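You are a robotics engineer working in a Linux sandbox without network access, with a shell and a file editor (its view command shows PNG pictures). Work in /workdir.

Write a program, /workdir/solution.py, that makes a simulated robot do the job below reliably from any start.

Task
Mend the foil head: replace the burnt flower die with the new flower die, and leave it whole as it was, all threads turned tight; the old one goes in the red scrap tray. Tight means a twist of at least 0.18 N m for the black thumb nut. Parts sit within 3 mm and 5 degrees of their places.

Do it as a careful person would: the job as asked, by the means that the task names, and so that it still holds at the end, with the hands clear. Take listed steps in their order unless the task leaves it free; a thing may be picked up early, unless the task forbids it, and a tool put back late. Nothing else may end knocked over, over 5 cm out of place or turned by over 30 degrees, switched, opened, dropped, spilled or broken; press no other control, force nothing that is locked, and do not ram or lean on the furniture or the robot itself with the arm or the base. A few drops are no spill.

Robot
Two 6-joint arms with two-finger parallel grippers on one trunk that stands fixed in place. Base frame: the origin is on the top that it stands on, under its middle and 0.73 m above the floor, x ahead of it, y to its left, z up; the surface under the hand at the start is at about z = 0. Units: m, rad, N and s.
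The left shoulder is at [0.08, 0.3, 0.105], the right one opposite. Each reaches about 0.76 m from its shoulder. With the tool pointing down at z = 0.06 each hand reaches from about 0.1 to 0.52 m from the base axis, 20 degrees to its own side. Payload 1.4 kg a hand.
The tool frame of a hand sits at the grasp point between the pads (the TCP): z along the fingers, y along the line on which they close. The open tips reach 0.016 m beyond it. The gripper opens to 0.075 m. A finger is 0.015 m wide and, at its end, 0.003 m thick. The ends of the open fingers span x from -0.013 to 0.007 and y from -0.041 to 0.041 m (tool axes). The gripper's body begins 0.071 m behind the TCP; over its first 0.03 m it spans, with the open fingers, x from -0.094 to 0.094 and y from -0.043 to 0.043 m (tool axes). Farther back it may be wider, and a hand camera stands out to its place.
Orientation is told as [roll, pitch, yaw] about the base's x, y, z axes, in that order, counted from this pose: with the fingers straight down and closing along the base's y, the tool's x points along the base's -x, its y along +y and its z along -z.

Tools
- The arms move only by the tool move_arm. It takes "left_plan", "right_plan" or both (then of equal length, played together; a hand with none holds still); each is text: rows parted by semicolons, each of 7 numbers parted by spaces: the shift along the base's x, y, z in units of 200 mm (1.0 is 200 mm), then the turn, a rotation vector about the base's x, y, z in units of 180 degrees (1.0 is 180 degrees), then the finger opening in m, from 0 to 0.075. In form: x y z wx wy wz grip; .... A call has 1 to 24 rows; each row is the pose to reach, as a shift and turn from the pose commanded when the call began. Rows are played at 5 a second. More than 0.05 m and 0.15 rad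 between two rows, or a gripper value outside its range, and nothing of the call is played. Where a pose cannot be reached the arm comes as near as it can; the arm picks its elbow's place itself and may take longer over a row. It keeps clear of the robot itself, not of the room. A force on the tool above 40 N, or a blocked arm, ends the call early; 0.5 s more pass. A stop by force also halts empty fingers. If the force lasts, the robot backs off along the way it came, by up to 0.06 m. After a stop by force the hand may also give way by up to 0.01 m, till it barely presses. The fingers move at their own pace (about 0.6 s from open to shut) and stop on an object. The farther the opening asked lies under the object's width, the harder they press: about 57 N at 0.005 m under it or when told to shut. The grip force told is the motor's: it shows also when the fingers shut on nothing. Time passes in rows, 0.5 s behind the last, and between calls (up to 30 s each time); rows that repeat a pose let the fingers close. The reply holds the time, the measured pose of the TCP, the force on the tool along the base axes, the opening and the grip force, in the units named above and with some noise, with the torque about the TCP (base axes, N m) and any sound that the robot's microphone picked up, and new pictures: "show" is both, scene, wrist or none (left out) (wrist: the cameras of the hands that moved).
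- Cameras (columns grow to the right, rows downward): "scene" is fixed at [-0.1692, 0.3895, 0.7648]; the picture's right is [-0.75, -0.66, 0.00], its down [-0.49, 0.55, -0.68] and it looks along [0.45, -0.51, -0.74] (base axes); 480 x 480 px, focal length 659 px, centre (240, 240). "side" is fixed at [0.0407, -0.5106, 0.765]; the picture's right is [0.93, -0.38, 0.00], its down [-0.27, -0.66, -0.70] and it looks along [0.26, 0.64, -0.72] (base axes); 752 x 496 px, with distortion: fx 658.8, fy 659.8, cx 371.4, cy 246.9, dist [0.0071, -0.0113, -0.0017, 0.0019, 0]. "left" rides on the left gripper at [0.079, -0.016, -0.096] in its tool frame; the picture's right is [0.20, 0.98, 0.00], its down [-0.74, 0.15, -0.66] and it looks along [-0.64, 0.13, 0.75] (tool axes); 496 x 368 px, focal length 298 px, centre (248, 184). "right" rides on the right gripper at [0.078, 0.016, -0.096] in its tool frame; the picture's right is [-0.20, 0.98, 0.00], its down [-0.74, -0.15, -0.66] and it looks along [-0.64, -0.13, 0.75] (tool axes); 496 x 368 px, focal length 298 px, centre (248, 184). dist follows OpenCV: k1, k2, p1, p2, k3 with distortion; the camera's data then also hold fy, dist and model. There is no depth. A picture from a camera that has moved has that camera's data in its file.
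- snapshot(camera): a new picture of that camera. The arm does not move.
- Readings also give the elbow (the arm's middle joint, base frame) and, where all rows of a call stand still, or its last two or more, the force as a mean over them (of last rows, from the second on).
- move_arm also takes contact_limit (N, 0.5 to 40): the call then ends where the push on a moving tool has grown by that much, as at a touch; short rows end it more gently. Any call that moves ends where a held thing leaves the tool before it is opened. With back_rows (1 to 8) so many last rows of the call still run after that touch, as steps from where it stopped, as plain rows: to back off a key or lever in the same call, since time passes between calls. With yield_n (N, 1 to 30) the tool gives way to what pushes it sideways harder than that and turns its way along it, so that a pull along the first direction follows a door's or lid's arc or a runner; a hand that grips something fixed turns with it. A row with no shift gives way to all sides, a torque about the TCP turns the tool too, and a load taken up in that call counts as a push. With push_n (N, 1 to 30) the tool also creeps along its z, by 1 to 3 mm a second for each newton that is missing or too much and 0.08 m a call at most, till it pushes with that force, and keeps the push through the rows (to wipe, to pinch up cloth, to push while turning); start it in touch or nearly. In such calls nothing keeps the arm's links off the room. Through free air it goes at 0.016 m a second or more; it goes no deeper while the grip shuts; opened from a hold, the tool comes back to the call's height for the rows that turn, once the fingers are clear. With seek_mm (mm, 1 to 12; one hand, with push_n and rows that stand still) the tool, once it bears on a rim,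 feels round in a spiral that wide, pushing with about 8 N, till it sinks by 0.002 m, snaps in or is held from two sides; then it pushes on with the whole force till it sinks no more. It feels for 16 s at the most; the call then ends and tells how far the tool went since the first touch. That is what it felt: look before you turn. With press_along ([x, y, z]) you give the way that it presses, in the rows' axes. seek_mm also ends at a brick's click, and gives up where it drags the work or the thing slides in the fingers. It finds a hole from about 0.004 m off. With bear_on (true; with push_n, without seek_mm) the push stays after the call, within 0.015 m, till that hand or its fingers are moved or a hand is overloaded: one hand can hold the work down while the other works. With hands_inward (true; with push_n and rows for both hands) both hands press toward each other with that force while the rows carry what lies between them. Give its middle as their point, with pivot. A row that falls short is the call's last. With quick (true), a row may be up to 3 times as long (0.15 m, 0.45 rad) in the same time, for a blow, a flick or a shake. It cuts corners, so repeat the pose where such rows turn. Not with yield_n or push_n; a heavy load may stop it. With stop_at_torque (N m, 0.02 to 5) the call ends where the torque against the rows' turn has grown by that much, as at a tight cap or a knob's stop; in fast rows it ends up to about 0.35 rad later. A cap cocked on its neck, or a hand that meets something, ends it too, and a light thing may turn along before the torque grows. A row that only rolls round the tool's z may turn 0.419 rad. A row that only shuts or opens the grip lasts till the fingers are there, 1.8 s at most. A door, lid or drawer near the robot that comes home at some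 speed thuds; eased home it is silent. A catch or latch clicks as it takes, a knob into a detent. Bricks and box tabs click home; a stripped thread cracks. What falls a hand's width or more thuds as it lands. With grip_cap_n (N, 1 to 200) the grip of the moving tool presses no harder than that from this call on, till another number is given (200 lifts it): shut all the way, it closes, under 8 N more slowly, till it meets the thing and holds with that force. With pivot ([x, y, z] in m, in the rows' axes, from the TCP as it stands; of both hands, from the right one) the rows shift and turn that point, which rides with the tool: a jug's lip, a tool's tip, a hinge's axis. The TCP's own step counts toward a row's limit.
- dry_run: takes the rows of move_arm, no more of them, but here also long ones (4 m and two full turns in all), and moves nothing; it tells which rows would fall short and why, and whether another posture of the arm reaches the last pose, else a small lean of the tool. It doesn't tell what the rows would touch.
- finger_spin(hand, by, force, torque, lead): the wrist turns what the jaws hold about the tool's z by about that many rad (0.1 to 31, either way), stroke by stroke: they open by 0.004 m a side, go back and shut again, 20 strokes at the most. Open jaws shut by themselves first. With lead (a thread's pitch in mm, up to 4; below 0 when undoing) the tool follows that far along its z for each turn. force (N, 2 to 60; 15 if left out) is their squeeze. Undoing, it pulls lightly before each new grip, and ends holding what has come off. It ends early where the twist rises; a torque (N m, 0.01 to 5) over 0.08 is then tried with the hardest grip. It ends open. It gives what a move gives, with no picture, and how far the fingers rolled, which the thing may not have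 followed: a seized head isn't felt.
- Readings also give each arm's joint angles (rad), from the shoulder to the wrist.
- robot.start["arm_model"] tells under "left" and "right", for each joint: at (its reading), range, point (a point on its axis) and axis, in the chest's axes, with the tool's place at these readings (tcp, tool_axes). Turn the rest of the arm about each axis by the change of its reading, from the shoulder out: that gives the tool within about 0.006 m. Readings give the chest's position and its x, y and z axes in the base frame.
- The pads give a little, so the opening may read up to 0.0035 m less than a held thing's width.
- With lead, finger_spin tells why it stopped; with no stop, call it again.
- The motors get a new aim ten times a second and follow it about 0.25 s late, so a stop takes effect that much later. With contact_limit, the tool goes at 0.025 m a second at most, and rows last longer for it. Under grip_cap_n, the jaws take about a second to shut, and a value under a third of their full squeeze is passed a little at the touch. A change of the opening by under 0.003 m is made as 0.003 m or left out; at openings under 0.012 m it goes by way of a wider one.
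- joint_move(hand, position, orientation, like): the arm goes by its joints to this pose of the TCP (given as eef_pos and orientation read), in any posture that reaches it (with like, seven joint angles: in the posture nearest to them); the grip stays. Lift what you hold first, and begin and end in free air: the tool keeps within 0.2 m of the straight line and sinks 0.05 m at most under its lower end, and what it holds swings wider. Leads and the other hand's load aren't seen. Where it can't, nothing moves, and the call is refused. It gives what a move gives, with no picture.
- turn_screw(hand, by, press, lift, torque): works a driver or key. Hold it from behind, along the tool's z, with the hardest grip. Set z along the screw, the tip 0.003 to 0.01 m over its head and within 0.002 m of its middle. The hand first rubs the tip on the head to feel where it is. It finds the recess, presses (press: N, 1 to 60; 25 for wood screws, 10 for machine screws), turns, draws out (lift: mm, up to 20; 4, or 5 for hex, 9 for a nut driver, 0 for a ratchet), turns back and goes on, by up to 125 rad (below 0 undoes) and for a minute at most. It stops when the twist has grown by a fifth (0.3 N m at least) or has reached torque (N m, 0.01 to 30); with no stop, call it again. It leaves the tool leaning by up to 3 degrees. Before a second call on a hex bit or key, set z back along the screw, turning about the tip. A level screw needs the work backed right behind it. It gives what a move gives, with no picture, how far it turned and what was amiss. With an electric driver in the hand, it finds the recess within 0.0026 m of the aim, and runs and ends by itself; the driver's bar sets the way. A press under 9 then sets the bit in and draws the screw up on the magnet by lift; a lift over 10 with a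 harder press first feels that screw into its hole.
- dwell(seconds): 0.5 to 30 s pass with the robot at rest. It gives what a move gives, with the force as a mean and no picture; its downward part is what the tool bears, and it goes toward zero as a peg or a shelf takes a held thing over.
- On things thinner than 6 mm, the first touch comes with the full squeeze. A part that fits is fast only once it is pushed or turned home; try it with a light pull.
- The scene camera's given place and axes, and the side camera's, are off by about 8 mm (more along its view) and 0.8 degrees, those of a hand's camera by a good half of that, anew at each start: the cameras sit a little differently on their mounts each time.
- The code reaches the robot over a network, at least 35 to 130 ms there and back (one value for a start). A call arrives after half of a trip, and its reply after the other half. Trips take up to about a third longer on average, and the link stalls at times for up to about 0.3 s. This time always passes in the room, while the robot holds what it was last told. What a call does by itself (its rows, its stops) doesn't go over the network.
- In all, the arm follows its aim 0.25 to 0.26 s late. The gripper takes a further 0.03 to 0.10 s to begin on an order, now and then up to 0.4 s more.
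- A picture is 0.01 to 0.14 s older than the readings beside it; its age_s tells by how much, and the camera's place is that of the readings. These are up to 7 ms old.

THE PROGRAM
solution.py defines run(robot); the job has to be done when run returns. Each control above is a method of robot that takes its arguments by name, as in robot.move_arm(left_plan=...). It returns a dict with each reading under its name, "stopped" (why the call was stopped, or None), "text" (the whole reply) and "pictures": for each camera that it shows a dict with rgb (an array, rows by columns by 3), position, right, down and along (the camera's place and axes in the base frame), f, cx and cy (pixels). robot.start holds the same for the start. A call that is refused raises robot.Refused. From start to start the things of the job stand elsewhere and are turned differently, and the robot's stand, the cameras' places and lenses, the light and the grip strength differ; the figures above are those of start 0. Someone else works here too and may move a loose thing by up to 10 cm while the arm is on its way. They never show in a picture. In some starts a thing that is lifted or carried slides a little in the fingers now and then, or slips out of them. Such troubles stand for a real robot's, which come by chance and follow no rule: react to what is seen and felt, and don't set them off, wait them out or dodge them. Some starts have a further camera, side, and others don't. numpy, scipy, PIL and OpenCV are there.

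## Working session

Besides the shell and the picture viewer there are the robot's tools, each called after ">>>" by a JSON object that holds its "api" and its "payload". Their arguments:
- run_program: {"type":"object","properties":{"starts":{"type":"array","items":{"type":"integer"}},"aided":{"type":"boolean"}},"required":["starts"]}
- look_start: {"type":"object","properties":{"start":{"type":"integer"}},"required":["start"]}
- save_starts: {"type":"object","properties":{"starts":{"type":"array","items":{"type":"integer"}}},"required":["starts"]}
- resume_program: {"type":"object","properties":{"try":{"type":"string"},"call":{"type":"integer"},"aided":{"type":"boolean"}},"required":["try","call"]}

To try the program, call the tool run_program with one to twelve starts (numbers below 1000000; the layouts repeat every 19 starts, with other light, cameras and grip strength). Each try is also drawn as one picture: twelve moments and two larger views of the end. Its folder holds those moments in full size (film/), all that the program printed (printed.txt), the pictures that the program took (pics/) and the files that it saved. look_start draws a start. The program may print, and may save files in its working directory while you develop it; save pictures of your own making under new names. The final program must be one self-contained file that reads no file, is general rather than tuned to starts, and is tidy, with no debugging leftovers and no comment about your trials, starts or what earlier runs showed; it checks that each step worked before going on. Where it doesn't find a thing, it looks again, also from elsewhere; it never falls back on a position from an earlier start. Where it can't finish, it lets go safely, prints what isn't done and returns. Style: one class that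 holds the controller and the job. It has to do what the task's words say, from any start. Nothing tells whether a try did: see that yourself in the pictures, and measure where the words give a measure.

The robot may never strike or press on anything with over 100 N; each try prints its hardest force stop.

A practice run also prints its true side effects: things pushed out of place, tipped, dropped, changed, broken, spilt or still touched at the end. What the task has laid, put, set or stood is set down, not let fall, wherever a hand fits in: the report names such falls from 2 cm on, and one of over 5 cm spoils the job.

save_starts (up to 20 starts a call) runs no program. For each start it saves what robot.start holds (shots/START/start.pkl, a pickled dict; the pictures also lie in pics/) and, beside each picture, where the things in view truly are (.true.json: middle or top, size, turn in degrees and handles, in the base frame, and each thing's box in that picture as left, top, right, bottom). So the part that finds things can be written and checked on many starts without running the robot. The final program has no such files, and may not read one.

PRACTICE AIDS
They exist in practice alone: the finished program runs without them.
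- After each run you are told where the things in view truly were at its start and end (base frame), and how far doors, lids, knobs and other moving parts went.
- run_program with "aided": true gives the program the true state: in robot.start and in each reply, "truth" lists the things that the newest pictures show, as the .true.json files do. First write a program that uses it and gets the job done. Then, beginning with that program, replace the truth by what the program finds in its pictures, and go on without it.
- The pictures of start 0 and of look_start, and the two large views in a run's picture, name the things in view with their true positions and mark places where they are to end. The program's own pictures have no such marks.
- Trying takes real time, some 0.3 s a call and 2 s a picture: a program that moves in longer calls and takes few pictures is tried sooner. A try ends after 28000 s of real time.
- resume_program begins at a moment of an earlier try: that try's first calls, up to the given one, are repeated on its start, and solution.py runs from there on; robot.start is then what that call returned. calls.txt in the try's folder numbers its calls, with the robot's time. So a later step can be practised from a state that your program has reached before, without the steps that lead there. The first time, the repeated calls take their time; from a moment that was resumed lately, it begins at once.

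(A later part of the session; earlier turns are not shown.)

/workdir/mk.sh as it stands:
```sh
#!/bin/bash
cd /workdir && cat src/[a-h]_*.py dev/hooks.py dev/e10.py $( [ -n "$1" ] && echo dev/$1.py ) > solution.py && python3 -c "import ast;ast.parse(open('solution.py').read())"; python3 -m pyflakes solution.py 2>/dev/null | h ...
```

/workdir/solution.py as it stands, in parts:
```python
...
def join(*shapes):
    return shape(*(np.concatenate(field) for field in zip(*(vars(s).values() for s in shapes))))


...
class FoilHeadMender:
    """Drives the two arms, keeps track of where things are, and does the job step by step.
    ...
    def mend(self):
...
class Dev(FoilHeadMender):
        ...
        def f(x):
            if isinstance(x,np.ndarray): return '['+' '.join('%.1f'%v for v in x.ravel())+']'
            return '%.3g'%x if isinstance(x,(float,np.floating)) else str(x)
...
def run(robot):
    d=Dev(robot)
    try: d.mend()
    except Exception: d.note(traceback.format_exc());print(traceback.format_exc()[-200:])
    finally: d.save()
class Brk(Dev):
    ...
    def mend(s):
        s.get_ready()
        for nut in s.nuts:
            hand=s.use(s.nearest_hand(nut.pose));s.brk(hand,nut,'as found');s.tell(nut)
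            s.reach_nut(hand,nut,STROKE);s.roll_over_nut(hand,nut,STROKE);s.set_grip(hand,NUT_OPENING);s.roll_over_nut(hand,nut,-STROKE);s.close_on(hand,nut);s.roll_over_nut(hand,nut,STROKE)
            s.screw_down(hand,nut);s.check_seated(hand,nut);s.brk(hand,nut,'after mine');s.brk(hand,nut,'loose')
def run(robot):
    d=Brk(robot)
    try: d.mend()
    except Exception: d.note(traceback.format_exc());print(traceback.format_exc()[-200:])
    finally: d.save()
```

```bash
cd /workdir; cat src/h_main.py dev/hooks.py dev/e10.py dev/e11.py dev/e12.py dev/ev.sh dev/p.py dev/lib.py
```

```text
    # ---- the job

    def get_ready(self):
        for hand, arm in self.arms.items():
            if arm.mount is None:
                self.calibrate_camera(hand)
                self.settle(hand, self.believed(hand))
                arm.trim = np.zeros(6)
        for thing in (self.head, self.tray, *self.parts):
            thing.where = "lost"
        self.find_things()
        if not all(self.hand_between(self.head.pose, thing.pose) for thing in (self.tray, self.new_die)):
            self.old_die.spot = self.free_spot(self.old_die, SIDE)
        for part in self.stack[1:]:
            part.spot = self.free_spot(part, [self.nearest_hand(part.pose)])

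    def lay_aside(self, part):
        while part.where != "loose" or not self.lies_flat(part.pose):
            self.lay_down(self.grip(self.nearest_hand(part.pose), part))

    def in_tray(self, part):
        return (abs(apply(inv(self.tray.pose), apply(part.pose, UP * DIE.waist))[:2]) < TRAY.half - 0.012).all()

    def scrap(self, part):
        if part.where == "head" or not self.in_tray(part):
            hand = self.fetch(part, self.tray.pose)
            self.travel(hand, raised(self.tool_to_stand(hand, self.tray.pose), TRAY.height + 0.015))
            self.sight_thing(hand, self.tray)
            self.set_down(hand, raised(self.tray.pose, 4 * MM), "tray")
            if not self.in_tray(part):
                raise RuntimeError(f"the {part.name} is not in the tray")
        part.where, part.spot = "tray", None

    def build_in(self, part):
        seat, hand = self.seat_of(part), None
        if part.where != "head" or part.kind is not NUT and part.pose[2, 3] > seat[2, 3] + 2.5 * MM:
            hand = self.fetch(part, seat)
            self.put_on(hand, part)
            if part.kind is NUT:
                self.part_with(hand, "head").pose = at_height(seat, THREAD_START)
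                self.play(hand, [self.read_pose(hand)])
            else:
                self.let_go(hand, "head")
        elif part.kind is NUT:
            hand = self.use(self.nearest_hand(seat))
            self.reach_nut(hand, part, STROKE)
        if part.kind is NUT:
            self.screw_down(hand, part)
        part.pose = seat
        if hand:
            self.check_seated(hand, part)

    def recover(self):
        """After a mishap: put down what is held, and get the empty hands up out of the work."""
        for hand, arm in self.arms.items():
            if arm.held:
                if self.tray.where == "lost":
                    self.locate(self.tray)
                if apart(self.held_pose(hand), self.seat_of(arm.held)) < 0.01:
                    self.lift_clear(hand)
                self.lay_down(hand)
                continue
            if arm.grip == 0 and self.gap(hand) > 5 * MM:
                self.set_grip(hand, min(OPEN, self.gap(hand) + 0.018))
            if self.believed(hand)[2, 3] < 0.1:
                self.move(hand, at_height(self.believed(hand), 0.105))
            self.set_grip(hand, OPEN)

    def persist(self, step, *part):
        for attempt in range(TRIES):
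            try:
                if attempt:
                    self.recover()
                for lost in (thing for thing in part if thing.where == "lost"):
                    self.locate(lost)
                return step(*part)
            except RuntimeError as error:
                trouble = error
                self.note("TROUBLE", trouble)
                print(f"Mishap: {trouble}.")
        raise trouble

    def mend(self):
        steps = [("finding the head, the tray and the new die", self.get_ready)]
        steps += [(f"taking off the {part.name}", self.lay_aside, part) for part in (*self.nuts, self.guide, self.frame)]
        steps += [("putting the burnt die in the tray", self.scrap, self.old_die)]
        steps += [(f"fitting the {part.name}", self.build_in, part) for part in (self.new_die, *self.stack[1:])]
        try:
            while steps:
                self.persist(*steps[0][1:])
                steps.pop(0)
            print("Done: the head is whole with the new die, both nuts are tight, and the burnt die is in the tray.")
        except RuntimeError as trouble:
            print(f"Given up, as {trouble}. Not done: {'; '.join(step[0] for step in steps)}.")
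        self.withdraw()

    def withdraw(self):
        """End with both hands empty, open and clear of the work."""
        for _ in range(3):
            try:
                self.recover()
                for hand in SIDE:
                    self.park(hand)
                return
            except RuntimeError as trouble:
                print(f"Mishap: {trouble}.")




# ======== development hooks
import pickle, traceback, time as _time
MD=np.array([1e3,1e3,1e3,57.3,57.3,57.3])
def draw(view,items,sc=2,gamma=.7):
    im=cv2.resize((255*(view.rgb/255.)**gamma).astype(np.uint8),None,fx=sc,fy=sc,interpolation=cv2.INTER_CUBIC)
    for j,(m,T) in enumerate(items):
        _,uv,_=visible_edges(view,m,T,[it for i,it in enumerate(items) if i!=j])
        for u,v in (uv+.5)*sc-.5: cv2.circle(im,(int(round(u*4)),int(round(v*4))),3,[(0,255,0),(255,0,255),(0,255,255)][j%3],-1,cv2.LINE_AA,2)
    return im
class Dev(FoilHeadMender):
    def __init__(s,robot):
        s.log=[('start',{},robot.start)];s.out=open('notes.txt','w');s.views={};s.last={};s.nshow=0;super().__init__(robot)
    def call(s,control,**k):
        o=super().call(control,**k);s.log.append((control,k,o))
        if control not in('snapshot','dry_run'):
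            h=k.get('hand') or ('left' if 'left_plan' in k else 'right')
            extra=[l for l in o['text'].split('\n') if not l.startswith(('left_','right_','chest','t:','stops so far','stopped')) and 'joints allow' not in l]
            if extra or o['stopped']: s.note('  !',control,h,o['stopped'],extra)
        return o
    def look(s,*a,**k):
        v=super().look(*a,**k);s.views[len(s.log)-1]=(v.pose,getattr(v,'tool',None),np.packbits(v.open));return v
    def note(s,*a):
        def f(x):
            if isinstance(x,np.ndarray): return '['+' '.join('%.1f'%v for v in x.ravel())+']'
            return '%.3g'%x if isinstance(x,(float,np.floating)) else str(x)
        print(len(s.log)-1,*map(f,a),file=s.out,flush=True)
    def state(s,h,tag=''):
        r=s.reading;T=s.believed(h)
        s.note(tag,h,'t',int(r['t']),T[:3,3]*1e3,'yaw',np.degrees(yaw_of(T)),'tilt',np.degrees(T[:2,2]),'F',np.array(r[h+'_wrist_force']),'gap',r[h+'_finger_gap']*1e3,r[h+'_finger_force'])
    def show(s,view,items):
        n=len(s.log)-1;s.nshow=s.nshow+1 if s.last.get('show')==n else 0;s.last['show']=n
        cv2.imwrite('v%03d%s.jpg'%(n,'abcdefghijklmnopqrstuvwxyz'[s.nshow%26] if s.nshow else ''),draw(view,items)[...,::-1])
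    def true(s,name):
        for n,k,o in s.log[::-1]:
            l=[t for t in o.get('truth') or [] if name in t['name'] and 'centre' in t]
            if l: return l
        return []
    def tell(s,part):
        name={'new die':'new flower','burnt die':'burnt'}.get(part.name,part.name)
        s.note('   truth',[(t['centre'],t['yaw'],t['tilt']) for t in s.true(name)])
    def examine(s,thing,near,views):
        T=[s.head,s.tray,*s.parts];n=len(s.log)-1
        name={'new die':'new flower','burnt die':'burnt'}.get(thing.name,thing.name)
        tr=[t for c,k,o in s.log[-8:] for t in o.get('truth') or [] if name in t['name'] and 'centre' in t]
        pickle.dump(dict(things=[(t.pose,t.where) for t in T],which=[t is thing for t in T].index(True),near=near,leeway=s.leeway,truth=tr,
            views=[(v.rgb,v.pose,v.focal,v.centre,v.open,v.hand,v.tool,v.read) for v in views]),open('case%03d.pkl'%n,'wb'))
        return super().examine(thing,near,views)
    def save(s):
        pickle.dump(s.log,open('log.pkl','wb'));pickle.dump(s.views,open('views.pkl','wb'))
    def find_things(s):
        super().find_things()
        np.save('leeway.npy',s.leeway)
        for t,n in ((s.head,'guide'),(s.tray,'tray'),(s.new_die,'new flower')):
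            tr=s.true(n)
            if tr: s.note('init',t.name,(t.pose[:2,3]-tr[0]['centre'][:2])*1e3,np.degrees(wrap(yaw_of(t.pose)-np.radians(tr[0]['yaw']),2*np.pi/t.kind.turns)))
    def get_ready(s):
        super().get_ready()
        s.note('spots',[(p.name,(p.spot[:2,3]*1e3).round().tolist(),round(np.degrees(yaw_of(p.spot)))) for p in s.parts if p.spot is not None])
def run(robot):
    d=Dev(robot)
    try: d.mend()
    except Exception: d.note(traceback.format_exc());print(traceback.format_exc()[-200:])
    finally: d.save()
class Drop(Dev):
    """practice only: lets each part go once on its way, to exercise the recovery"""
    def __init__(s,robot):
        super().__init__(robot);s.rng=np.random.default_rng(int(abs(robot.start['left_eef_pos'][0])*1e6)+SEED);s.done=set();s.step=None
    def persist(s,step,*part):
        s.step=(step.__name__,id(part[0]) if part else 0);s.note('STEP',step.__name__,*[p.name for p in part]);return super().persist(step,*part)
    def follow(s,hand,poses,**o):
        arm=s.arms[hand]
        if arm.held and s.step not in s.done and len(poses)>5 and apart(poses[0],poses[-1])>.04 and arm.held.name in WHICH:
            s.done.add(s.step)
            if s.rng.random()<CHANCE:
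                k=s.rng.integers(1,len(poses));super().follow(hand,poses[:k])
                s.note('DROP',arm.held.name,s.held_pose(hand)[:3,3]*1e3)
                rows=[s.command_for(hand,p)[0] for p in (poses[k:]+[poses[-1]]*2)[:2]]
                arm.grip=min(.075,arm.held.kind.width+.012);s.play(hand,rows if s.rng.random()<.5 else [arm.command]*2);arm.grip=0.0
                s.play(hand,[arm.command]*2)
        return super().follow(hand,poses,**o)
    def tell(s,part):
        for c in s.fixed_cameras: s.call('snapshot',camera=c)
        super().tell(part)
def run(robot):
    d=Drop(robot)
    import builtins,io,contextlib
    buf=io.StringIO()
    try:
        with contextlib.redirect_stdout(buf): d.mend()
        print(buf.getvalue().count('Mishap'),'mishaps;',buf.getvalue().split('\n')[-2][:90])
    except Exception: d.note(traceback.format_exc());print(traceback.format_exc()[-200:])
    finally: d.save()
SEED=0;CHANCE=1.0;WHICH=('thumb nut','die frame','foil guide','new die','burnt die')
def run(robot):
    d=Dev(robot)
    import io,contextlib
    buf=io.StringIO()
    try:
        with contextlib.redirect_stdout(buf): d.mend()
        print(buf.getvalue().replace('Mishap: the','').replace('\n',' ')[:200].split(': the head is')[0])
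    except Exception: d.note(traceback.format_exc());print(traceback.format_exc()[-200:])
    finally: d.save()
#!/bin/bash
grep -E "STEP|DROP|TROUBLE|examined|truth|  ! |Trace|Error" /workdir/runs/$1/notes.txt | grep -v "slipped out" | sed -E 's/move_arm //; s/ +/ /g' | cut -c1-${2:-130} | awk '{k=$0; sub(/^[0-9]+ /,"",k); if(k!=p) print; p=k}'
import re
def sub(f,a,b,n=1):
    s=open(f).read()
    assert a in s,(f,a)
    open(f,'w').write(s.replace(a,b,n))
def cut(f,start,end,new=''):
    s=open(f).read()
    i=s.index(start);j=s.index(end,i)
    open(f,'w').write(s[:i]+new+s[j:])
import glob,pickle,sys
for f in sorted(glob.glob('/workdir/src/[a-d]_*.py')): exec(open(f).read())
sys.path.insert(0,'/workdir/dev')
from mont import montage
def load(run): return pickle.load(open(f'/workdir/runs/{run}/log.pkl','rb'))
def pic(log,i): return list(log[i][2]['pictures'].items())[0]
def draw(view,items,sc=2,gamma=.7):
    im=cv2.resize((255*(view.rgb/255.)**gamma).astype(np.uint8),None,fx=sc,fy=sc,interpolation=cv2.INTER_CUBIC)
    for j,(m,T) in enumerate(items):
        _,uv,_=visible_edges(view,m,T,[it for i,it in enumerate(items) if i!=j])
        for u,v in (uv+.5)*sc-.5: cv2.circle(im,(int(round(u*4)),int(round(v*4))),3,[(0,255,0),(255,0,255),(0,255,255)][j%3],-1,cv2.LINE_AA,2)
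    return im
def rect(view,T,origin,ex,ey,w,h,res=8,gamma=.6,grid=5):
    u,v=np.meshgrid((np.arange(int(w*res))+.5)/res-w/2,h/2-(np.arange(int(h*res))+.5)/res)
    P=(np.array(origin,float)+u[...,None]*ex+v[...,None]*ey)*MM
    px=project(view,apply(T,P)).astype(np.float32)
    im=cv2.remap((255*(view.rgb/255.)**gamma).astype(np.uint8),px,None,cv2.INTER_CUBIC)
    for a in range(-200,200,grid):
        for b in range(-200,200,grid):
            cv2.circle(im,(int((a+w/2)*res),int((h/2-b)*res)),2 if a%10==0 and b%10==0 else 1,(0,255,0) if (a or b) else (255,0,0),-1)
    return im
def views(run):
    log=load(run);out={}
    for i,(pose,tool,op) in pickle.load(open(f'/workdir/runs/{run}/views.pkl','rb')).items():
        v=make_view(pic(log,i)[1],pose);v.tool=tool;v.open=op if op.ndim==2 else np.unpackbits(op).reshape(v.open.shape);out[i]=v
    return out
def truth_at(log,i,name):
    for n,k,o in log[i::-1]:
        l=[t for t in o.get('truth') or [] if name in t['name'] and 'centre' in t]
        if l: return l
    return []
def world_shift(run):
    m=re.search(r'init foil head \[(\S+) (\S+)\] (\S+)',open(f'/workdir/runs/{run}/notes.txt').read())
    return np.array([float(m[1]),float(m[2]),0])*MM
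```

```bash
cd /workdir; cat > dev/final.py <<'EOF'
import glob,re,ast
text=''.join(open(f).read().rstrip('\n')+'\n'+('\n' if f.split('/')[-1][0] in 'efg' else '\n\n') for f in sorted(glob.glob('/workdir/src/[a-h]_*.py')))
lines=[l for l in text.split('\n') if not re.match(r'\s*self\.(note|show|tell|state)\(',l)]
text='\n'.join(lines)
text=re.sub(r'\n{4,}','\n\n\n',text).rstrip('\n')+'\n\n\ndef run(robot):\n    FoilHeadMender(robot).mend()\n'
ast.parse(text)
open('/workdir/solution.py','w').write(text)
print(len(text.split('\n')),'lines; longest',max(map(len,text.split('\n'))))
EOF
python3 dev/final.py; python3 -m pyflakes solution.py; grep -n "MD\|note(\|show(" solution.py; tail -30 solution.py
```

```text
1589 lines; longest 126
        raise trouble

    def mend(self):
        steps = [("finding the head, the tray and the new die", self.get_ready)]
        steps += [(f"taking off the {part.name}", self.lay_aside, part) for part in (*self.nuts, self.guide, self.frame)]
        steps += [("putting the burnt die in the tray", self.scrap, self.old_die)]
        steps += [(f"fitting the {part.name}", self.build_in, part) for part in (self.new_die, *self.stack[1:])]
        try:
            while steps:
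                self.persist(*steps[0][1:])
                steps.pop(0)
            print("Done: the head is whole with the new die, both nuts are tight, and the burnt die is in the tray.")
        except RuntimeError as trouble:
            print(f"Given up, as {trouble}. Not done: {'; '.join(step[0] for step in steps)}.")
        self.withdraw()

    def withdraw(self):
        """End with both hands empty, open and clear of the work."""
        for _ in range(3):
            try:
                self.recover()
                for hand in SIDE:
                    self.park(hand)
                return
            except RuntimeError as trouble:
                print(f"Mishap: {trouble}.")


def run(robot):
    FoilHeadMender(robot).mend()
python3.13: No module named pyflakes
```

>>> {"api": "run_program", "payload": {"starts": [55,56,57,58,59,60,61,62,63,64,65,66]}}

```text
start 55: the program ran to its end; ended at 1510 s after 622 calls; force stops 0; side effects: none; picture: runs/023_start55/film.png
truly, at the start (base frame, m): new flower die middle [0.198, -0.213, 0.016], turned -85.0 degrees; black die frame middle [0.26, -0.03, 0.029], turned -90.0 degrees; silver foil guide middle [0.26, -0.03, 0.04], turned -90.0 degrees; black thumb nut middle [0.26, 0.034, 0.055], turned -90.0 degrees; black thumb nut middle [0.26, -0.094, 0.055], turned -90.0 degrees; burnt flower die middle [0.26, -0.03, 0.032], turned -90.0 degrees; scrap top [0.269, 0.221, 0.004], turned -85.0 degrees; red scrap tray middle [0.269, 0.221, 0.015], turned -85.0 degrees; white mouth seal middle [0.3, -0.595, 0.006], turned 90.0 degrees; foil head leaflet middle [0.489, -0.03, 0.133], turned -105.0 degrees; orange shoulder ring middle [0.205, -0.615, 0.007], turned 90.0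 degrees; silvered glass liner middle [0.315, -0.69, 0.078], turned 90.0 degrees; black liner cushion middle [0.205, -0.705, 0.01], turned 90.0 degrees
truly, at the end (base frame, m): new flower die middle [0.26, -0.03, 0.032], turned -90.0 degrees; black die frame middle [0.26, -0.03, 0.029], turned -90.0 degrees; silver foil guide middle [0.26, -0.03, 0.04], turned -90.0 degrees; black thumb nut middle [0.26, 0.034, 0.055], turned -23.0 degrees; black thumb nut middle [0.26, -0.094, 0.055], turned 15.0 degrees; burnt flower die middle [0.265, 0.223, 0.02], turned 4.0 degrees; scrap top [0.269, 0.221, 0.004], turned -85.0 degrees; red scrap tray middle [0.269, 0.221, 0.015], turned -85.0 degrees; white mouth seal middle [0.3, -0.595, 0.006], turned 90.0 degrees; orange shoulder ring middle [0.205, -0.615, 0.007], turned 90.0 degrees; foil head leaflet middle [0.489, -0.03, 0.133], turned -105.0 degrees; silvered glass liner middle [0.315, -0.69, 0.078], turned 90.0 degrees; black liner cushion middle [0.205, -0.705, 0.01], turned 90.0 degrees
Mishap: the new die is not where it was.
Done: the head is whole with the new die, both nuts are tight, and the burnt die is in the tray.

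start 56: the program ran to its end; ended at 1536 s after 603 calls; force stops 0; side effects: none; picture: runs/023_start56/film.png
truly, at the start (base frame, m): new flower die middle [0.33, -0.122, 0.016], turned 37.0 degrees; black die frame middle [0.26, 0.02, 0.029], turned -90.0 degrees; silver foil guide middle [0.26, 0.02, 0.04], turned -90.0 degrees; black thumb nut middle [0.26, 0.084, 0.055], turned -90.0 degrees; black thumb nut middle [0.26, -0.044, 0.055], turned -90.0 degrees; burnt flower die middle [0.26, 0.02, 0.032], turned -90.0 degrees; scrap top [0.133, 0.163, 0.004], turned -122.0 degrees; foil head leaflet middle [0.504, -0.093, 0.133], turned -98.0 degrees; orange shoulder ring middle [0.205, -0.565, 0.007], turned 90.0 degrees; red scrap tray middle [0.133, 0.163, 0.015], turned -122.0 degrees; silvered glass liner middle [0.315, -0.64, 0.078], turned 90.0 degrees; black liner cushion middle [0.205, -0.655, 0.01], turned 90.0 degrees
truly, at the end (base frame, m): new flower die middle [0.26, 0.02, 0.032], turned 90.0 degrees; black die frame middle [0.26, 0.02, 0.029], turned -90.0 degrees; silver foil guide middle [0.26, 0.019, 0.04], turned -90.0 degrees; black thumb nut middle [0.26, 0.084, 0.055], turned -30.0 degrees; black thumb nut middle [0.26, -0.044, 0.055], turned -25.0 degrees; burnt flower die middle [0.135, 0.162, 0.02], turned -34.0 degrees; scrap top [0.132, 0.163, 0.004], turned -122.0 degrees; red scrap tray middle [0.132, 0.163, 0.015], turned -122.0 degrees; white mouth seal middle [0.3, -0.545, 0.006], turned 90.0 degrees; orange shoulder ring middle [0.205, -0.565, 0.007], turned 90.0 degrees; silvered glass liner middle [0.315, -0.64, 0.078], turned 90.0 degrees; foil head leaflet middle [0.504, -0.093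, 0.133], turned -98.0 degrees; black liner cushion middle [0.205, -0.655, 0.01], turned 90.0 degrees
Done: the head is whole with the new die, both nuts are tight, and the burnt die is in the tray.

start 57: the program ran to its end; ended at 1490 s after 598 calls; force stops 0; side effects: none; picture: runs/023_start57/film.png
truly, at the start (base frame, m): new flower die middle [0.29, -0.158, 0.016], turned -148.0 degrees; black die frame middle [0.31, 0.02, 0.029], turned -90.0 degrees; silver foil guide middle [0.31, 0.02, 0.04], turned -90.0 degrees; black thumb nut middle [0.31, 0.084, 0.055], turned -90.0 degrees; black thumb nut middle [0.31, -0.044, 0.055], turned -90.0 degrees; burnt flower die middle [0.31, 0.02, 0.032], turned -90.0 degrees; scrap top [0.27, 0.242, 0.004], turned -113.0 degrees; red scrap tray middle [0.27, 0.242, 0.015], turned -113.0 degrees; foil head leaflet middle [0.531, 0.109, 0.133], turned -82.0 degrees; white mouth seal middle [0.35, -0.545, 0.006], turned 90.0 degrees; orange shoulder ring middle [0.255, -0.565, 0.007], turned 90.0 degrees; silvered glass liner middle [0.365, -0.64, 0.078], turned 90.0 degrees; black liner cushion middle [0.255, -0.655, 0.01], turned 90.0 degrees
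truly, at the end (base frame, m): new flower die middle [0.31, 0.02, 0.032], turned -90.0 degrees; black die frame middle [0.31, 0.02, 0.029], turned -90.0 degrees; silver foil guide middle [0.31, 0.021, 0.04], turned -90.0 degrees; black thumb nut middle [0.31, 0.084, 0.055], turned -15.0 degrees; black thumb nut middle [0.31, -0.044, 0.055], turned -23.0 degrees; burnt flower die middle [0.269, 0.242, 0.02], turned -26.0 degrees; scrap top [0.27, 0.242, 0.004], turned -113.0 degrees; red scrap tray middle [0.27, 0.242, 0.015], turned -113.0 degrees; white mouth seal middle [0.35, -0.545, 0.006], turned 90.0 degrees; orange shoulder ring middle [0.255, -0.565, 0.007], turned 90.0 degrees; silvered glass liner middle [0.365, -0.64, 0.078], turned 90.0 degrees; foil head leaflet middle [0.531, 0.109, 0.133], turned -82.0 degrees; black liner cushion middle [0.255, -0.655, 0.01], turned 90.0 degrees
Done: the head is whole with the new die, both nuts are tight, and the burnt die is in the tray.

start 58: the program ran to its end; ended at 1491 s after 599 calls; force stops 0; side effects: none; picture: runs/023_start58/film.png
truly, at the start (base frame, m): new flower die middle [0.217, -0.127, 0.016], turned 119.0 degrees; black die frame middle [0.31, -0.03, 0.029], turned -90.0 degrees; silver foil guide middle [0.31, -0.03, 0.04], turned -90.0 degrees; black thumb nut middle [0.31, 0.034, 0.055], turned -90.0 degrees; black thumb nut middle [0.31, -0.094, 0.055], turned -90.0 degrees; burnt flower die middle [0.31, -0.03, 0.032], turned -90.0 degrees; scrap top [0.202, 0.156, 0.004], turned -54.0 degrees; red scrap tray middle [0.202, 0.156, 0.015], turned -54.0 degrees; foil head leaflet middle [0.559, -0.083, 0.133], turned -91.0 degrees; orange shoulder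 ring middle [0.255, -0.615, 0.007], turned 90.0 degrees; silvered glass liner middle [0.365, -0.69, 0.078], turned 90.0 degrees; black liner cushion middle [0.255, -0.705, 0.01], turned 90.0 degrees
truly, at the end (base frame, m): new flower die middle [0.31, -0.03, 0.032], turned 180.0 degrees; black die frame middle [0.31, -0.03, 0.029], turned -90.0 degrees; silver foil guide middle [0.31, -0.03, 0.04], turned -90.0 degrees; black thumb nut middle [0.31, 0.034, 0.055], turned -64.0 degrees; black thumb nut middle [0.31, -0.094, 0.055], turned -18.0 degrees; burnt flower die middle [0.201, 0.158, 0.02], turned -54.0 degrees; scrap top [0.202, 0.156, 0.004], turned -54.0 degrees; red scrap tray middle [0.202, 0.156, 0.015], turned -54.0 degrees; white mouth seal middle [0.35, -0.595, 0.006], turned 90.0 degrees; silvered glass liner middle [0.365, -0.69, 0.078], turned 90.0 degrees; foil head leaflet middle [0.559, -0.083, 0.133], turned -91.0 degrees; black liner cushion middle [0.255, -0.705, 0.01], turned 90.0 degrees
Done: the head is whole with the new die, both nuts are tight, and the burnt die is in the tray.

start 59: the program ran to its end; ended at 1522 s after 596 calls; force stops 0; side effects: none; picture: runs/023_start59/film.png
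truly, at the start (base frame, m): new flower die middle [0.174, -0.173, 0.016], turned -73.0 degrees; black die frame middle [0.31, -0.08, 0.029], turned -90.0 degrees; silver foil guide middle [0.31, -0.08, 0.04], turned -90.0 degrees; black thumb nut middle [0.31, -0.016, 0.055], turned -90.0 degrees; black thumb nut middle [0.31, -0.144, 0.055], turned -90.0 degrees; burnt flower die middle [0.31, -0.08, 0.032], turned -90.0 degrees; scrap top [0.167, 0.102, 0.004], turned -86.0 degrees; foil head leaflet middle [0.545, -0.065, 0.133], turned -91.0 degrees; red scrap tray middle [0.167, 0.102, 0.015], turned -86.0 degrees; white mouth seal middle [0.35, -0.645, 0.006], turned 90.0 degrees; orange shoulder ring middle [0.255, -0.665, 0.007], turned 90.0 degrees
truly, at the end (base frame, m): new flower die middle [0.31, -0.08, 0.032], turned -90.0 degrees; black die frame middle [0.31, -0.08, 0.029], turned -90.0 degrees; silver foil guide middle [0.31, -0.081, 0.04], turned -90.0 degrees; black thumb nut middle [0.31, -0.016, 0.055], turned -11.0 degrees; black thumb nut middle [0.31, -0.144, 0.055], turned 4.0 degrees; burnt flower die middle [0.168, 0.102, 0.02], turned 4.0 degrees; scrap top [0.167, 0.102, 0.004], turned -86.0 degrees; red scrap tray middle [0.167, 0.102, 0.015], turned -86.0 degrees; white mouth seal middle [0.35, -0.645, 0.006], turned 90.0 degrees; orange shoulder ring middle [0.255, -0.665, 0.007], turned 90.0 degrees; foil head leaflet middle [0.545, -0.065, 0.133], turned -91.0 degrees; silvered glass liner middle [0.365, -0.74, 0.078], turned 90.0 degrees; black liner cushion middle [0.255, -0.755, 0.01], turned 90.0 degrees
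Mishap: the thumb nut slipped out of the fingers.
Done: the head is whole with the new die, both nuts are tight, and the burnt die is in the tray.

start 60: the program ran to its end; ended at 1487 s after 640 calls; force stops 0; side effects: none; picture: runs/023_start60/film.png
truly, at the start (base frame, m): new flower die middle [0.363, -0.234, 0.016], turned 172.0 degrees; black die frame middle [0.31, -0.08, 0.029], turned -90.0 degrees; silver foil guide middle [0.31, -0.08, 0.04], turned -90.0 degrees; black thumb nut middle [0.31, -0.016, 0.055], turned -90.0 degrees; black thumb nut middle [0.31, -0.144, 0.055], turned -90.0 degrees; burnt flower die middle [0.31, -0.08, 0.032], turned -90.0 degrees; scrap top [0.235, 0.153, 0.004], turned -89.0 degrees; foil head leaflet middle [0.554, -0.135, 0.133], turned -95.0 degrees; red scrap tray middle [0.235, 0.153, 0.015], turned -89.0 degrees; white mouth seal middle [0.35, -0.645, 0.006], turned 90.0 degrees
truly, at the end (base frame, m): new flower die middle [0.31, -0.08, 0.032], turned -180.0 degrees; black die frame middle [0.31, -0.08, 0.029], turned -90.0 degrees; silver foil guide middle [0.31, -0.081, 0.04], turned -90.0 degrees; black thumb nut middle [0.31, -0.016, 0.055], turned -81.0 degrees; black thumb nut middle [0.31, -0.144, 0.055], turned -19.0 degrees; burnt flower die middle [0.236, 0.155, 0.02], turned 90.0 degrees; scrap top [0.235, 0.153, 0.004], turned -89.0 degrees; red scrap tray middle [0.235, 0.153, 0.015], turned -89.0 degrees; white mouth seal middle [0.35, -0.645, 0.006], turned 90.0 degrees; foil head leaflet middle [0.554, -0.135, 0.133], turned -95.0 degrees; orange shoulder ring middle [0.255, -0.665, 0.007], turned 90.0 degrees; silvered glass liner middle [0.365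, -0.74, 0.078], turned 90.0 degrees; black liner cushion middle [0.255, -0.755, 0.01], turned 90.0 degrees
Mishap: the foil guide does not sit in its place.
Done: the head is whole with the new die, both nuts are tight, and the burnt die is in the tray.

start 61: the program ran to its end; ended at 2577 s after 1427 calls; force stops 0; side effects: none; picture: runs/023_start61/film.png
truly, at the start (base frame, m): new flower die middle [0.121, -0.015, 0.016], turned -20.0 degrees; black die frame middle [0.31, 0.22, 0.029], turned -90.0 degrees; silver foil guide middle [0.31, 0.22, 0.04], turned -90.0 degrees; black thumb nut middle [0.31, 0.284, 0.055], turned -90.0 degrees; black thumb nut middle [0.31, 0.156, 0.055], turned -90.0 degrees; burnt flower die middle [0.31, 0.22, 0.032], turned -90.0 degrees; scrap top [0.222, 0.396, 0.004], turned -114.0 degrees; white mouth seal middle [0.35, -0.345, 0.006], turned 90.0 degrees; silvered glass liner middle [0.365, -0.44, 0.078], turned 90.0 degrees; foil head leaflet middle [0.534, 0.117, 0.133], turned -95.0 degrees; red scrap tray middle [0.222, 0.396, 0.015], turned -114.0 degrees; black liner cushion middle [0.255, -0.455, 0.01], turned 90.0 degrees; flask foot middle [0.3, -0.57, 0.016], turned -90.0 degrees
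truly, at the end (base frame, m): new flower die middle [0.31, 0.22, 0.032], turned 90.0 degrees; black die frame middle [0.31, 0.22, 0.029], turned -90.0 degrees; silver foil guide middle [0.31, 0.22, 0.04], turned -90.0 degrees; black thumb nut middle [0.129, 0.104, 0.011], turned -125.0 degrees; black thumb nut middle [0.31, 0.156, 0.055], turned 112.0 degrees; burnt flower die middle [0.221, 0.396, 0.02], turned -114.0 degrees; scrap top [0.222, 0.396, 0.004], turned -114.0 degrees; orange shoulder ring middle [0.255, -0.365, 0.007], turned 90.0 degrees; red scrap tray middle [0.222, 0.396, 0.015], turned -114.0 degrees; white mouth seal middle [0.35, -0.345, 0.006], turned 90.0 degrees; silvered glass liner middle [0.365, -0.44, 0.078], turned 90.0 degrees; black liner cushion middle [0.255, -0.455, 0.01], turned 90.0 degrees; flask foot middle [0.3, -0.57, 0.016], turned -90.0 degrees; foil head leaflet middle [0.534, 0.117, 0.133], turned -95.0 degrees
Mishap: the thumb nut slipped out of the fingers.
Mishap: the new die sits askew in the fingers.
Mishap: the fingers missed the thumb nut.
Mishap: a thumb nut does not get tight.
Mishap: something is in the way of the left hand.
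Mishap: something is in the way of the left hand.
Mishap: something is in the way of the left hand.
Mishap: something is in the way of the left hand.
Mishap: something is in the way of the left hand.
Given up, as something is in the way of the left hand. Not done: fitting the thumb nut; fitting the thumb nut.

start 62: the program ran to its end; ended at 1429 s after 592 calls; force stops 0; side effects: none; picture: runs/023_start62/film.png
truly, at the start (base frame, m): new flower die middle [0.144, -0.145, 0.016], turned -90.0 degrees; black die frame middle [0.31, 0.02, 0.029], turned -90.0 degrees; silver foil guide middle [0.31, 0.02, 0.04], turned -90.0 degrees; black thumb nut middle [0.31, 0.084, 0.055], turned -90.0 degrees; black thumb nut middle [0.31, -0.044, 0.055], turned -90.0 degrees; burnt flower die middle [0.31, 0.02, 0.032], turned -90.0 degrees; scrap top [0.181, 0.167, 0.004], turned -59.0 degrees; red scrap tray middle [0.181, 0.167, 0.015], turned -59.0 degrees; foil head leaflet middle [0.543, -0.051, 0.133], turned -100.0 degrees; black liner cushion middle [0.255, -0.655, 0.01], turned 90.0 degrees
truly, at the end (base frame, m): new flower die middle [0.31, 0.02, 0.032], turned -90.0 degrees; black die frame middle [0.31, 0.02, 0.029], turned -90.0 degrees; silver foil guide middle [0.31, 0.019, 0.04], turned -90.0 degrees; black thumb nut middle [0.31, 0.084, 0.055], turned -35.0 degrees; black thumb nut middle [0.31, -0.044, 0.055], turned -16.0 degrees; burnt flower die middle [0.178, 0.172, 0.02], turned -60.0 degrees; scrap top [0.181, 0.167, 0.004], turned -59.0 degrees; red scrap tray middle [0.181, 0.167, 0.015], turned -59.0 degrees; white mouth seal middle [0.35, -0.545, 0.006], turned 90.0 degrees; orange shoulder ring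 middle [0.255, -0.565, 0.007], turned 90.0 degrees; foil head leaflet middle [0.543, -0.051, 0.133], turned -100.0 degrees
Done: the head is whole with the new die, both nuts are tight, and the burnt die is in the tray.

start 63: the program ran to its end; ended at 1890 s after 760 calls; force stops 0; side effects: none; picture: runs/023_start63/film.png
truly, at the start (base frame, m): new flower die middle [0.18, 0.053, 0.016], turned -130.0 degrees; black die frame middle [0.31, -0.08, 0.029], turned -90.0 degrees; silver foil guide middle [0.31, -0.08, 0.04], turned -90.0 degrees; black thumb nut middle [0.31, -0.016, 0.055], turned -90.0 degrees; black thumb nut middle [0.31, -0.144, 0.055], turned -90.0 degrees; burnt flower die middle [0.31, -0.08, 0.032], turned -90.0 degrees; scrap top [0.305, 0.192, 0.004], turned -110.0 degrees; red scrap tray middle [0.305, 0.192, 0.015], turned -110.0 degrees; foil head leaflet middle [0.545, -0.084, 0.133], turned -73.0 degrees; orange shoulder ring middle [0.255, -0.665, 0.007], turned 90.0 degrees; silvered glass liner middle [0.365, -0.74, 0.078], turned 90.0 degrees
truly, at the end (base frame, m): new flower die middle [0.31, -0.08, 0.032], turned -180.0 degrees; black die frame middle [0.31, -0.08, 0.029], turned -90.0 degrees; silver foil guide middle [0.31, -0.08, 0.04], turned -90.0 degrees; black thumb nut middle [0.31, -0.016, 0.055], turned -77.0 degrees; black thumb nut middle [0.31, -0.144, 0.055], turned 149.0 degrees; burnt flower die middle [0.303, 0.191, 0.02], turned 69.0 degrees; scrap top [0.305, 0.192, 0.004], turned -110.0 degrees; red scrap tray middle [0.305, 0.192, 0.015], turned -110.0 degrees; white mouth seal middle [0.35, -0.645, 0.006], turned 90.0 degrees; orange shoulder ring middle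 [0.255, -0.665, 0.007], turned 90.0 degrees; foil head leaflet middle [0.545, -0.084, 0.133], turned -73.0 degrees; silvered glass liner middle [0.365, -0.74, 0.078], turned 90.0 degrees
Mishap: the thumb nut slipped out of the fingers.
Mishap: the thumb nut is not where it was.
Mishap: the thumb nut is not where it was.
Mishap: the thumb nut is not where it was.
Mishap: the thumb nut is not where it was.
Mishap: the foil guide slipped out of the fingers.
Done: the head is whole with the new die, both nuts are tight, and the burnt die is in the tray.

start 64: the program ran to its end; ended at 1474 s after 598 calls; force stops 0; side effects: none; picture: runs/023_start64/film.png
truly, at the start (base frame, m): new flower die middle [0.385, -0.119, 0.016], turned 33.0 degrees; black die frame middle [0.31, 0.02, 0.029], turned -90.0 degrees; silver foil guide middle [0.31, 0.02, 0.04], turned -90.0 degrees; black thumb nut middle [0.31, 0.084, 0.055], turned -90.0 degrees; black thumb nut middle [0.31, -0.044, 0.055], turned -90.0 degrees; burnt flower die middle [0.31, 0.02, 0.032], turned -90.0 degrees; scrap top [0.18, 0.188, 0.004], turned -98.0 degrees; red scrap tray middle [0.18, 0.188, 0.015], turned -98.0 degrees; foil head leaflet middle [0.555, -0.026, 0.133], turned -88.0 degrees; orange shoulder ring middle [0.255, -0.565, 0.007], turned 90.0 degrees; silvered glass liner middle [0.365, -0.64, 0.078], turned 90.0 degrees; black liner cushion middle [0.255, -0.655, 0.01], turned 90.0 degrees
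truly, at the end (base frame, m): new flower die middle [0.31, 0.02, 0.032], turned 90.0 degrees; black die frame middle [0.31, 0.02, 0.029], turned -90.0 degrees; silver foil guide middle [0.31, 0.02, 0.04], turned -90.0 degrees; black thumb nut middle [0.31, 0.084, 0.055], turned -27.0 degrees; black thumb nut middle [0.31, -0.044, 0.055], turned -51.0 degrees; burnt flower die middle [0.184, 0.189, 0.02], turned -9.0 degrees; scrap top [0.18, 0.187, 0.004], turned -98.0 degrees; red scrap tray middle [0.18, 0.187, 0.015], turned -98.0 degrees; white mouth seal middle [0.35, -0.545, 0.006], turned 90.0 degrees; silvered glass liner middle [0.365, -0.64, 0.078], turned 90.0 degrees; black liner cushion middle [0.255, -0.655, 0.01], turned 90.0 degrees; foil head leaflet middle [0.555, -0.026, 0.133], turned -88.0 degrees
Done: the head is whole with the new die, both nuts are tight, and the burnt die is in the tray.

start 65: the program ran to its end; ended at 1607 s after 661 calls; force stops 0; side effects: none; picture: runs/023_start65/film.png
truly, at the start (base frame, m): new flower die middle [0.07, -0.148, 0.016], turned -111.0 degrees; black die frame middle [0.26, -0.08, 0.029], turned -90.0 degrees; silver foil guide middle [0.26, -0.08, 0.04], turned -90.0 degrees; black thumb nut middle [0.26, -0.016, 0.055], turned -90.0 degrees; black thumb nut middle [0.26, -0.144, 0.055], turned -90.0 degrees; burnt flower die middle [0.26, -0.08, 0.032], turned -90.0 degrees; scrap top [0.243, 0.107, 0.004], turned -95.0 degrees; red scrap tray middle [0.243, 0.107, 0.015], turned -95.0 degrees; foil head leaflet middle [0.515, 0.001, 0.133], turned -85.0 degrees; white mouth seal middle [0.3, -0.645, 0.006], turned 90.0 degrees; orange shoulder ring middle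 [0.205, -0.665, 0.007], turned 90.0 degrees
truly, at the end (base frame, m): new flower die middle [0.26, -0.08, 0.032], turned -180.0 degrees; black die frame middle [0.26, -0.08, 0.029], turned -90.0 degrees; silver foil guide middle [0.26, -0.08, 0.04], turned -90.0 degrees; black thumb nut middle [0.26, -0.016, 0.055], turned -104.0 degrees; black thumb nut middle [0.26, -0.144, 0.055], turned -27.0 degrees; burnt flower die middle [0.245, 0.107, 0.02], turned -94.0 degrees; scrap top [0.243, 0.107, 0.004], turned -95.0 degrees; red scrap tray middle [0.243, 0.107, 0.015], turned -95.0 degrees; white mouth seal middle [0.3, -0.645, 0.006], turned 90.0 degrees; orange shoulder ring middle [0.205, -0.665, 0.007], turned 90.0 degrees; foil head leaflet middle [0.515, 0.001, 0.133], turned -85.0 degrees; silvered glass liner middle [0.315, -0.74, 0.078], turned 90.0 degrees
Mishap: something is in the way of the burnt die.
Mishap: the new die is not where it was.
Done: the head is whole with the new die, both nuts are tight, and the burnt die is in the tray.

start 66: the program ran to its end; ended at 1481 s after 587 calls; force stops 0; side effects: none; picture: runs/023_start66/film.png
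truly, at the start (base frame, m): new flower die middle [0.382, -0.137, 0.016], turned 27.0 degrees; black die frame middle [0.26, -0.13, 0.029], turned -90.0 degrees; silver foil guide middle [0.26, -0.13, 0.04], turned -90.0 degrees; black thumb nut middle [0.26, -0.066, 0.055], turned -90.0 degrees; black thumb nut middle [0.26, -0.194, 0.055], turned -90.0 degrees; burnt flower die middle [0.26, -0.13, 0.032], turned -90.0 degrees; scrap top [0.215, 0.124, 0.004], turned -60.0 degrees; red scrap tray middle [0.215, 0.124, 0.015], turned -60.0 degrees; foil head leaflet middle [0.552, -0.047, 0.133], turned -83.0 degrees; white mouth seal middle [0.3, -0.695, 0.006], turned 90.0 degrees
truly, at the end (base frame, m): new flower die middle [0.26, -0.13, 0.032], turned 0.0 degrees; black die frame middle [0.26, -0.13, 0.029], turned -90.0 degrees; silver foil guide middle [0.26, -0.13, 0.04], turned -90.0 degrees; black thumb nut middle [0.26, -0.066, 0.055], turned -33.0 degrees; black thumb nut middle [0.26, -0.194, 0.055], turned -26.0 degrees; burnt flower die middle [0.212, 0.125, 0.02], turned 29.0 degrees; scrap top [0.215, 0.124, 0.004], turned -60.0 degrees; red scrap tray middle [0.215, 0.124, 0.015], turned -60.0 degrees; foil head leaflet middle [0.552, -0.047, 0.133], turned -83.0 degrees
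Done: the head is whole with the new die, both nuts are tight, and the burnt die is in the tray.
```

View /workdir/runs/023_start61/film.png

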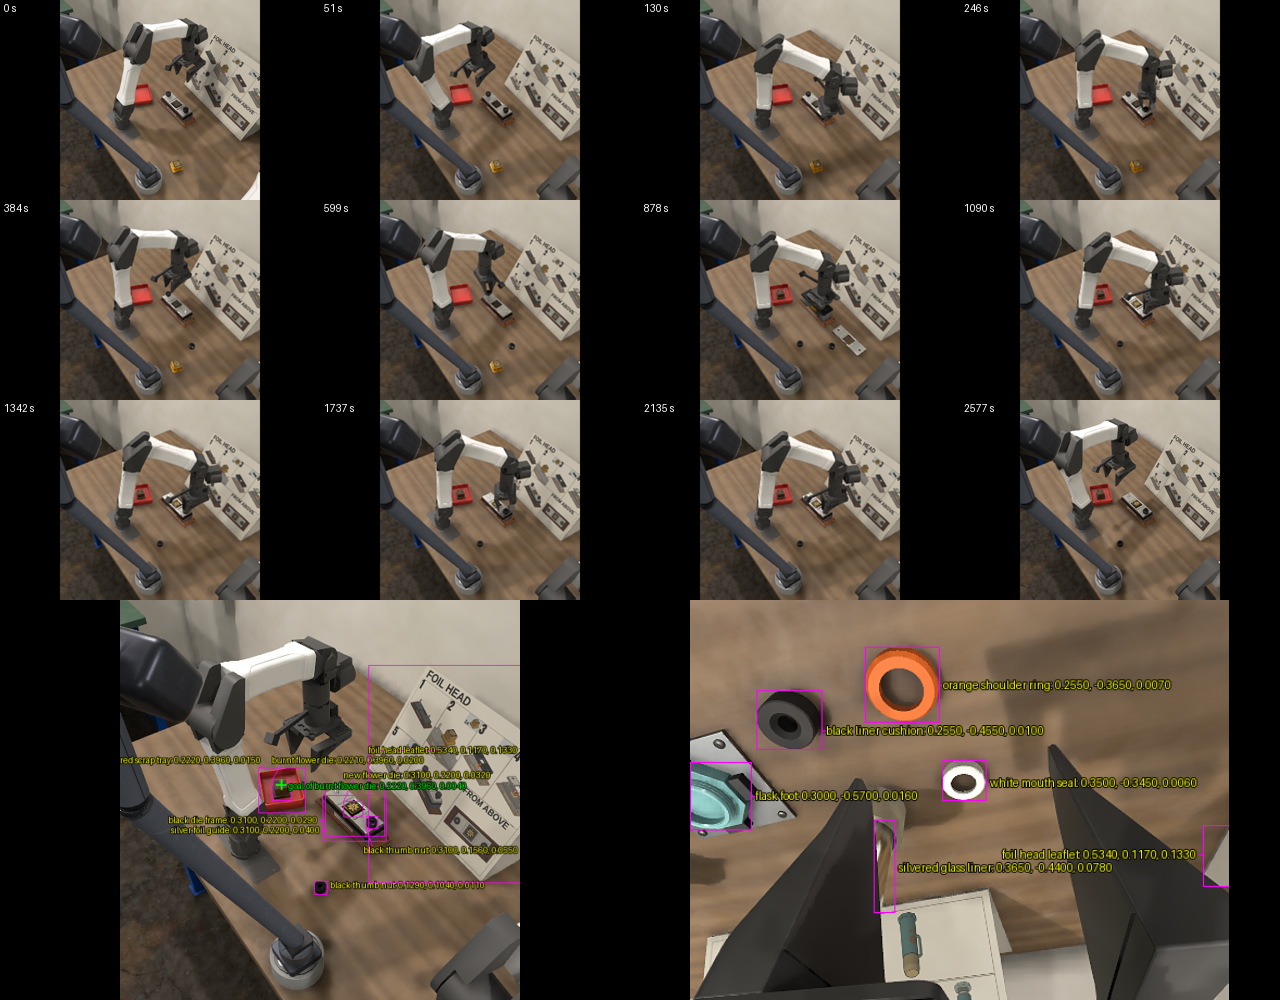

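```bash
cd /workdir; cp solution.py /workdir/dev/final_v1.py; ls runs/023_start61 | head -20; ls runs/023_start61/pics | wc -l; cat runs/023_start61/printed.txt; sed -n 1,5p runs/023_start61/calls.txt | cut -c1-250
```

```text
calls.txt
film
film.png
pics
printed.txt
solution.py
246
Mishap: the thumb nut slipped out of the fingers.
Mishap: the new die sits askew in the fingers.
Mishap: the fingers missed the thumb nut.
Mishap: a thumb nut does not get tight.
Mishap: something is in the way of the left hand.
Mishap: something is in the way of the left hand.
Mishap: something is in the way of the left hand.
Mishap: something is in the way of the left hand.
Mishap: something is in the way of the left hand.
Given up, as something is in the way of the left hand. Not done: fitting the thumb nut; fitting the thumb nut.
1 2.4 s move_arm
2 2.5 s snapshot
3 7.9 s move_arm
4 13.1 s move_arm
5 15.5 s move_arm
```

```bash
cd /workdir; ./mk.sh e12; wc -l solution.py
```

```text
1687 solution.py
```

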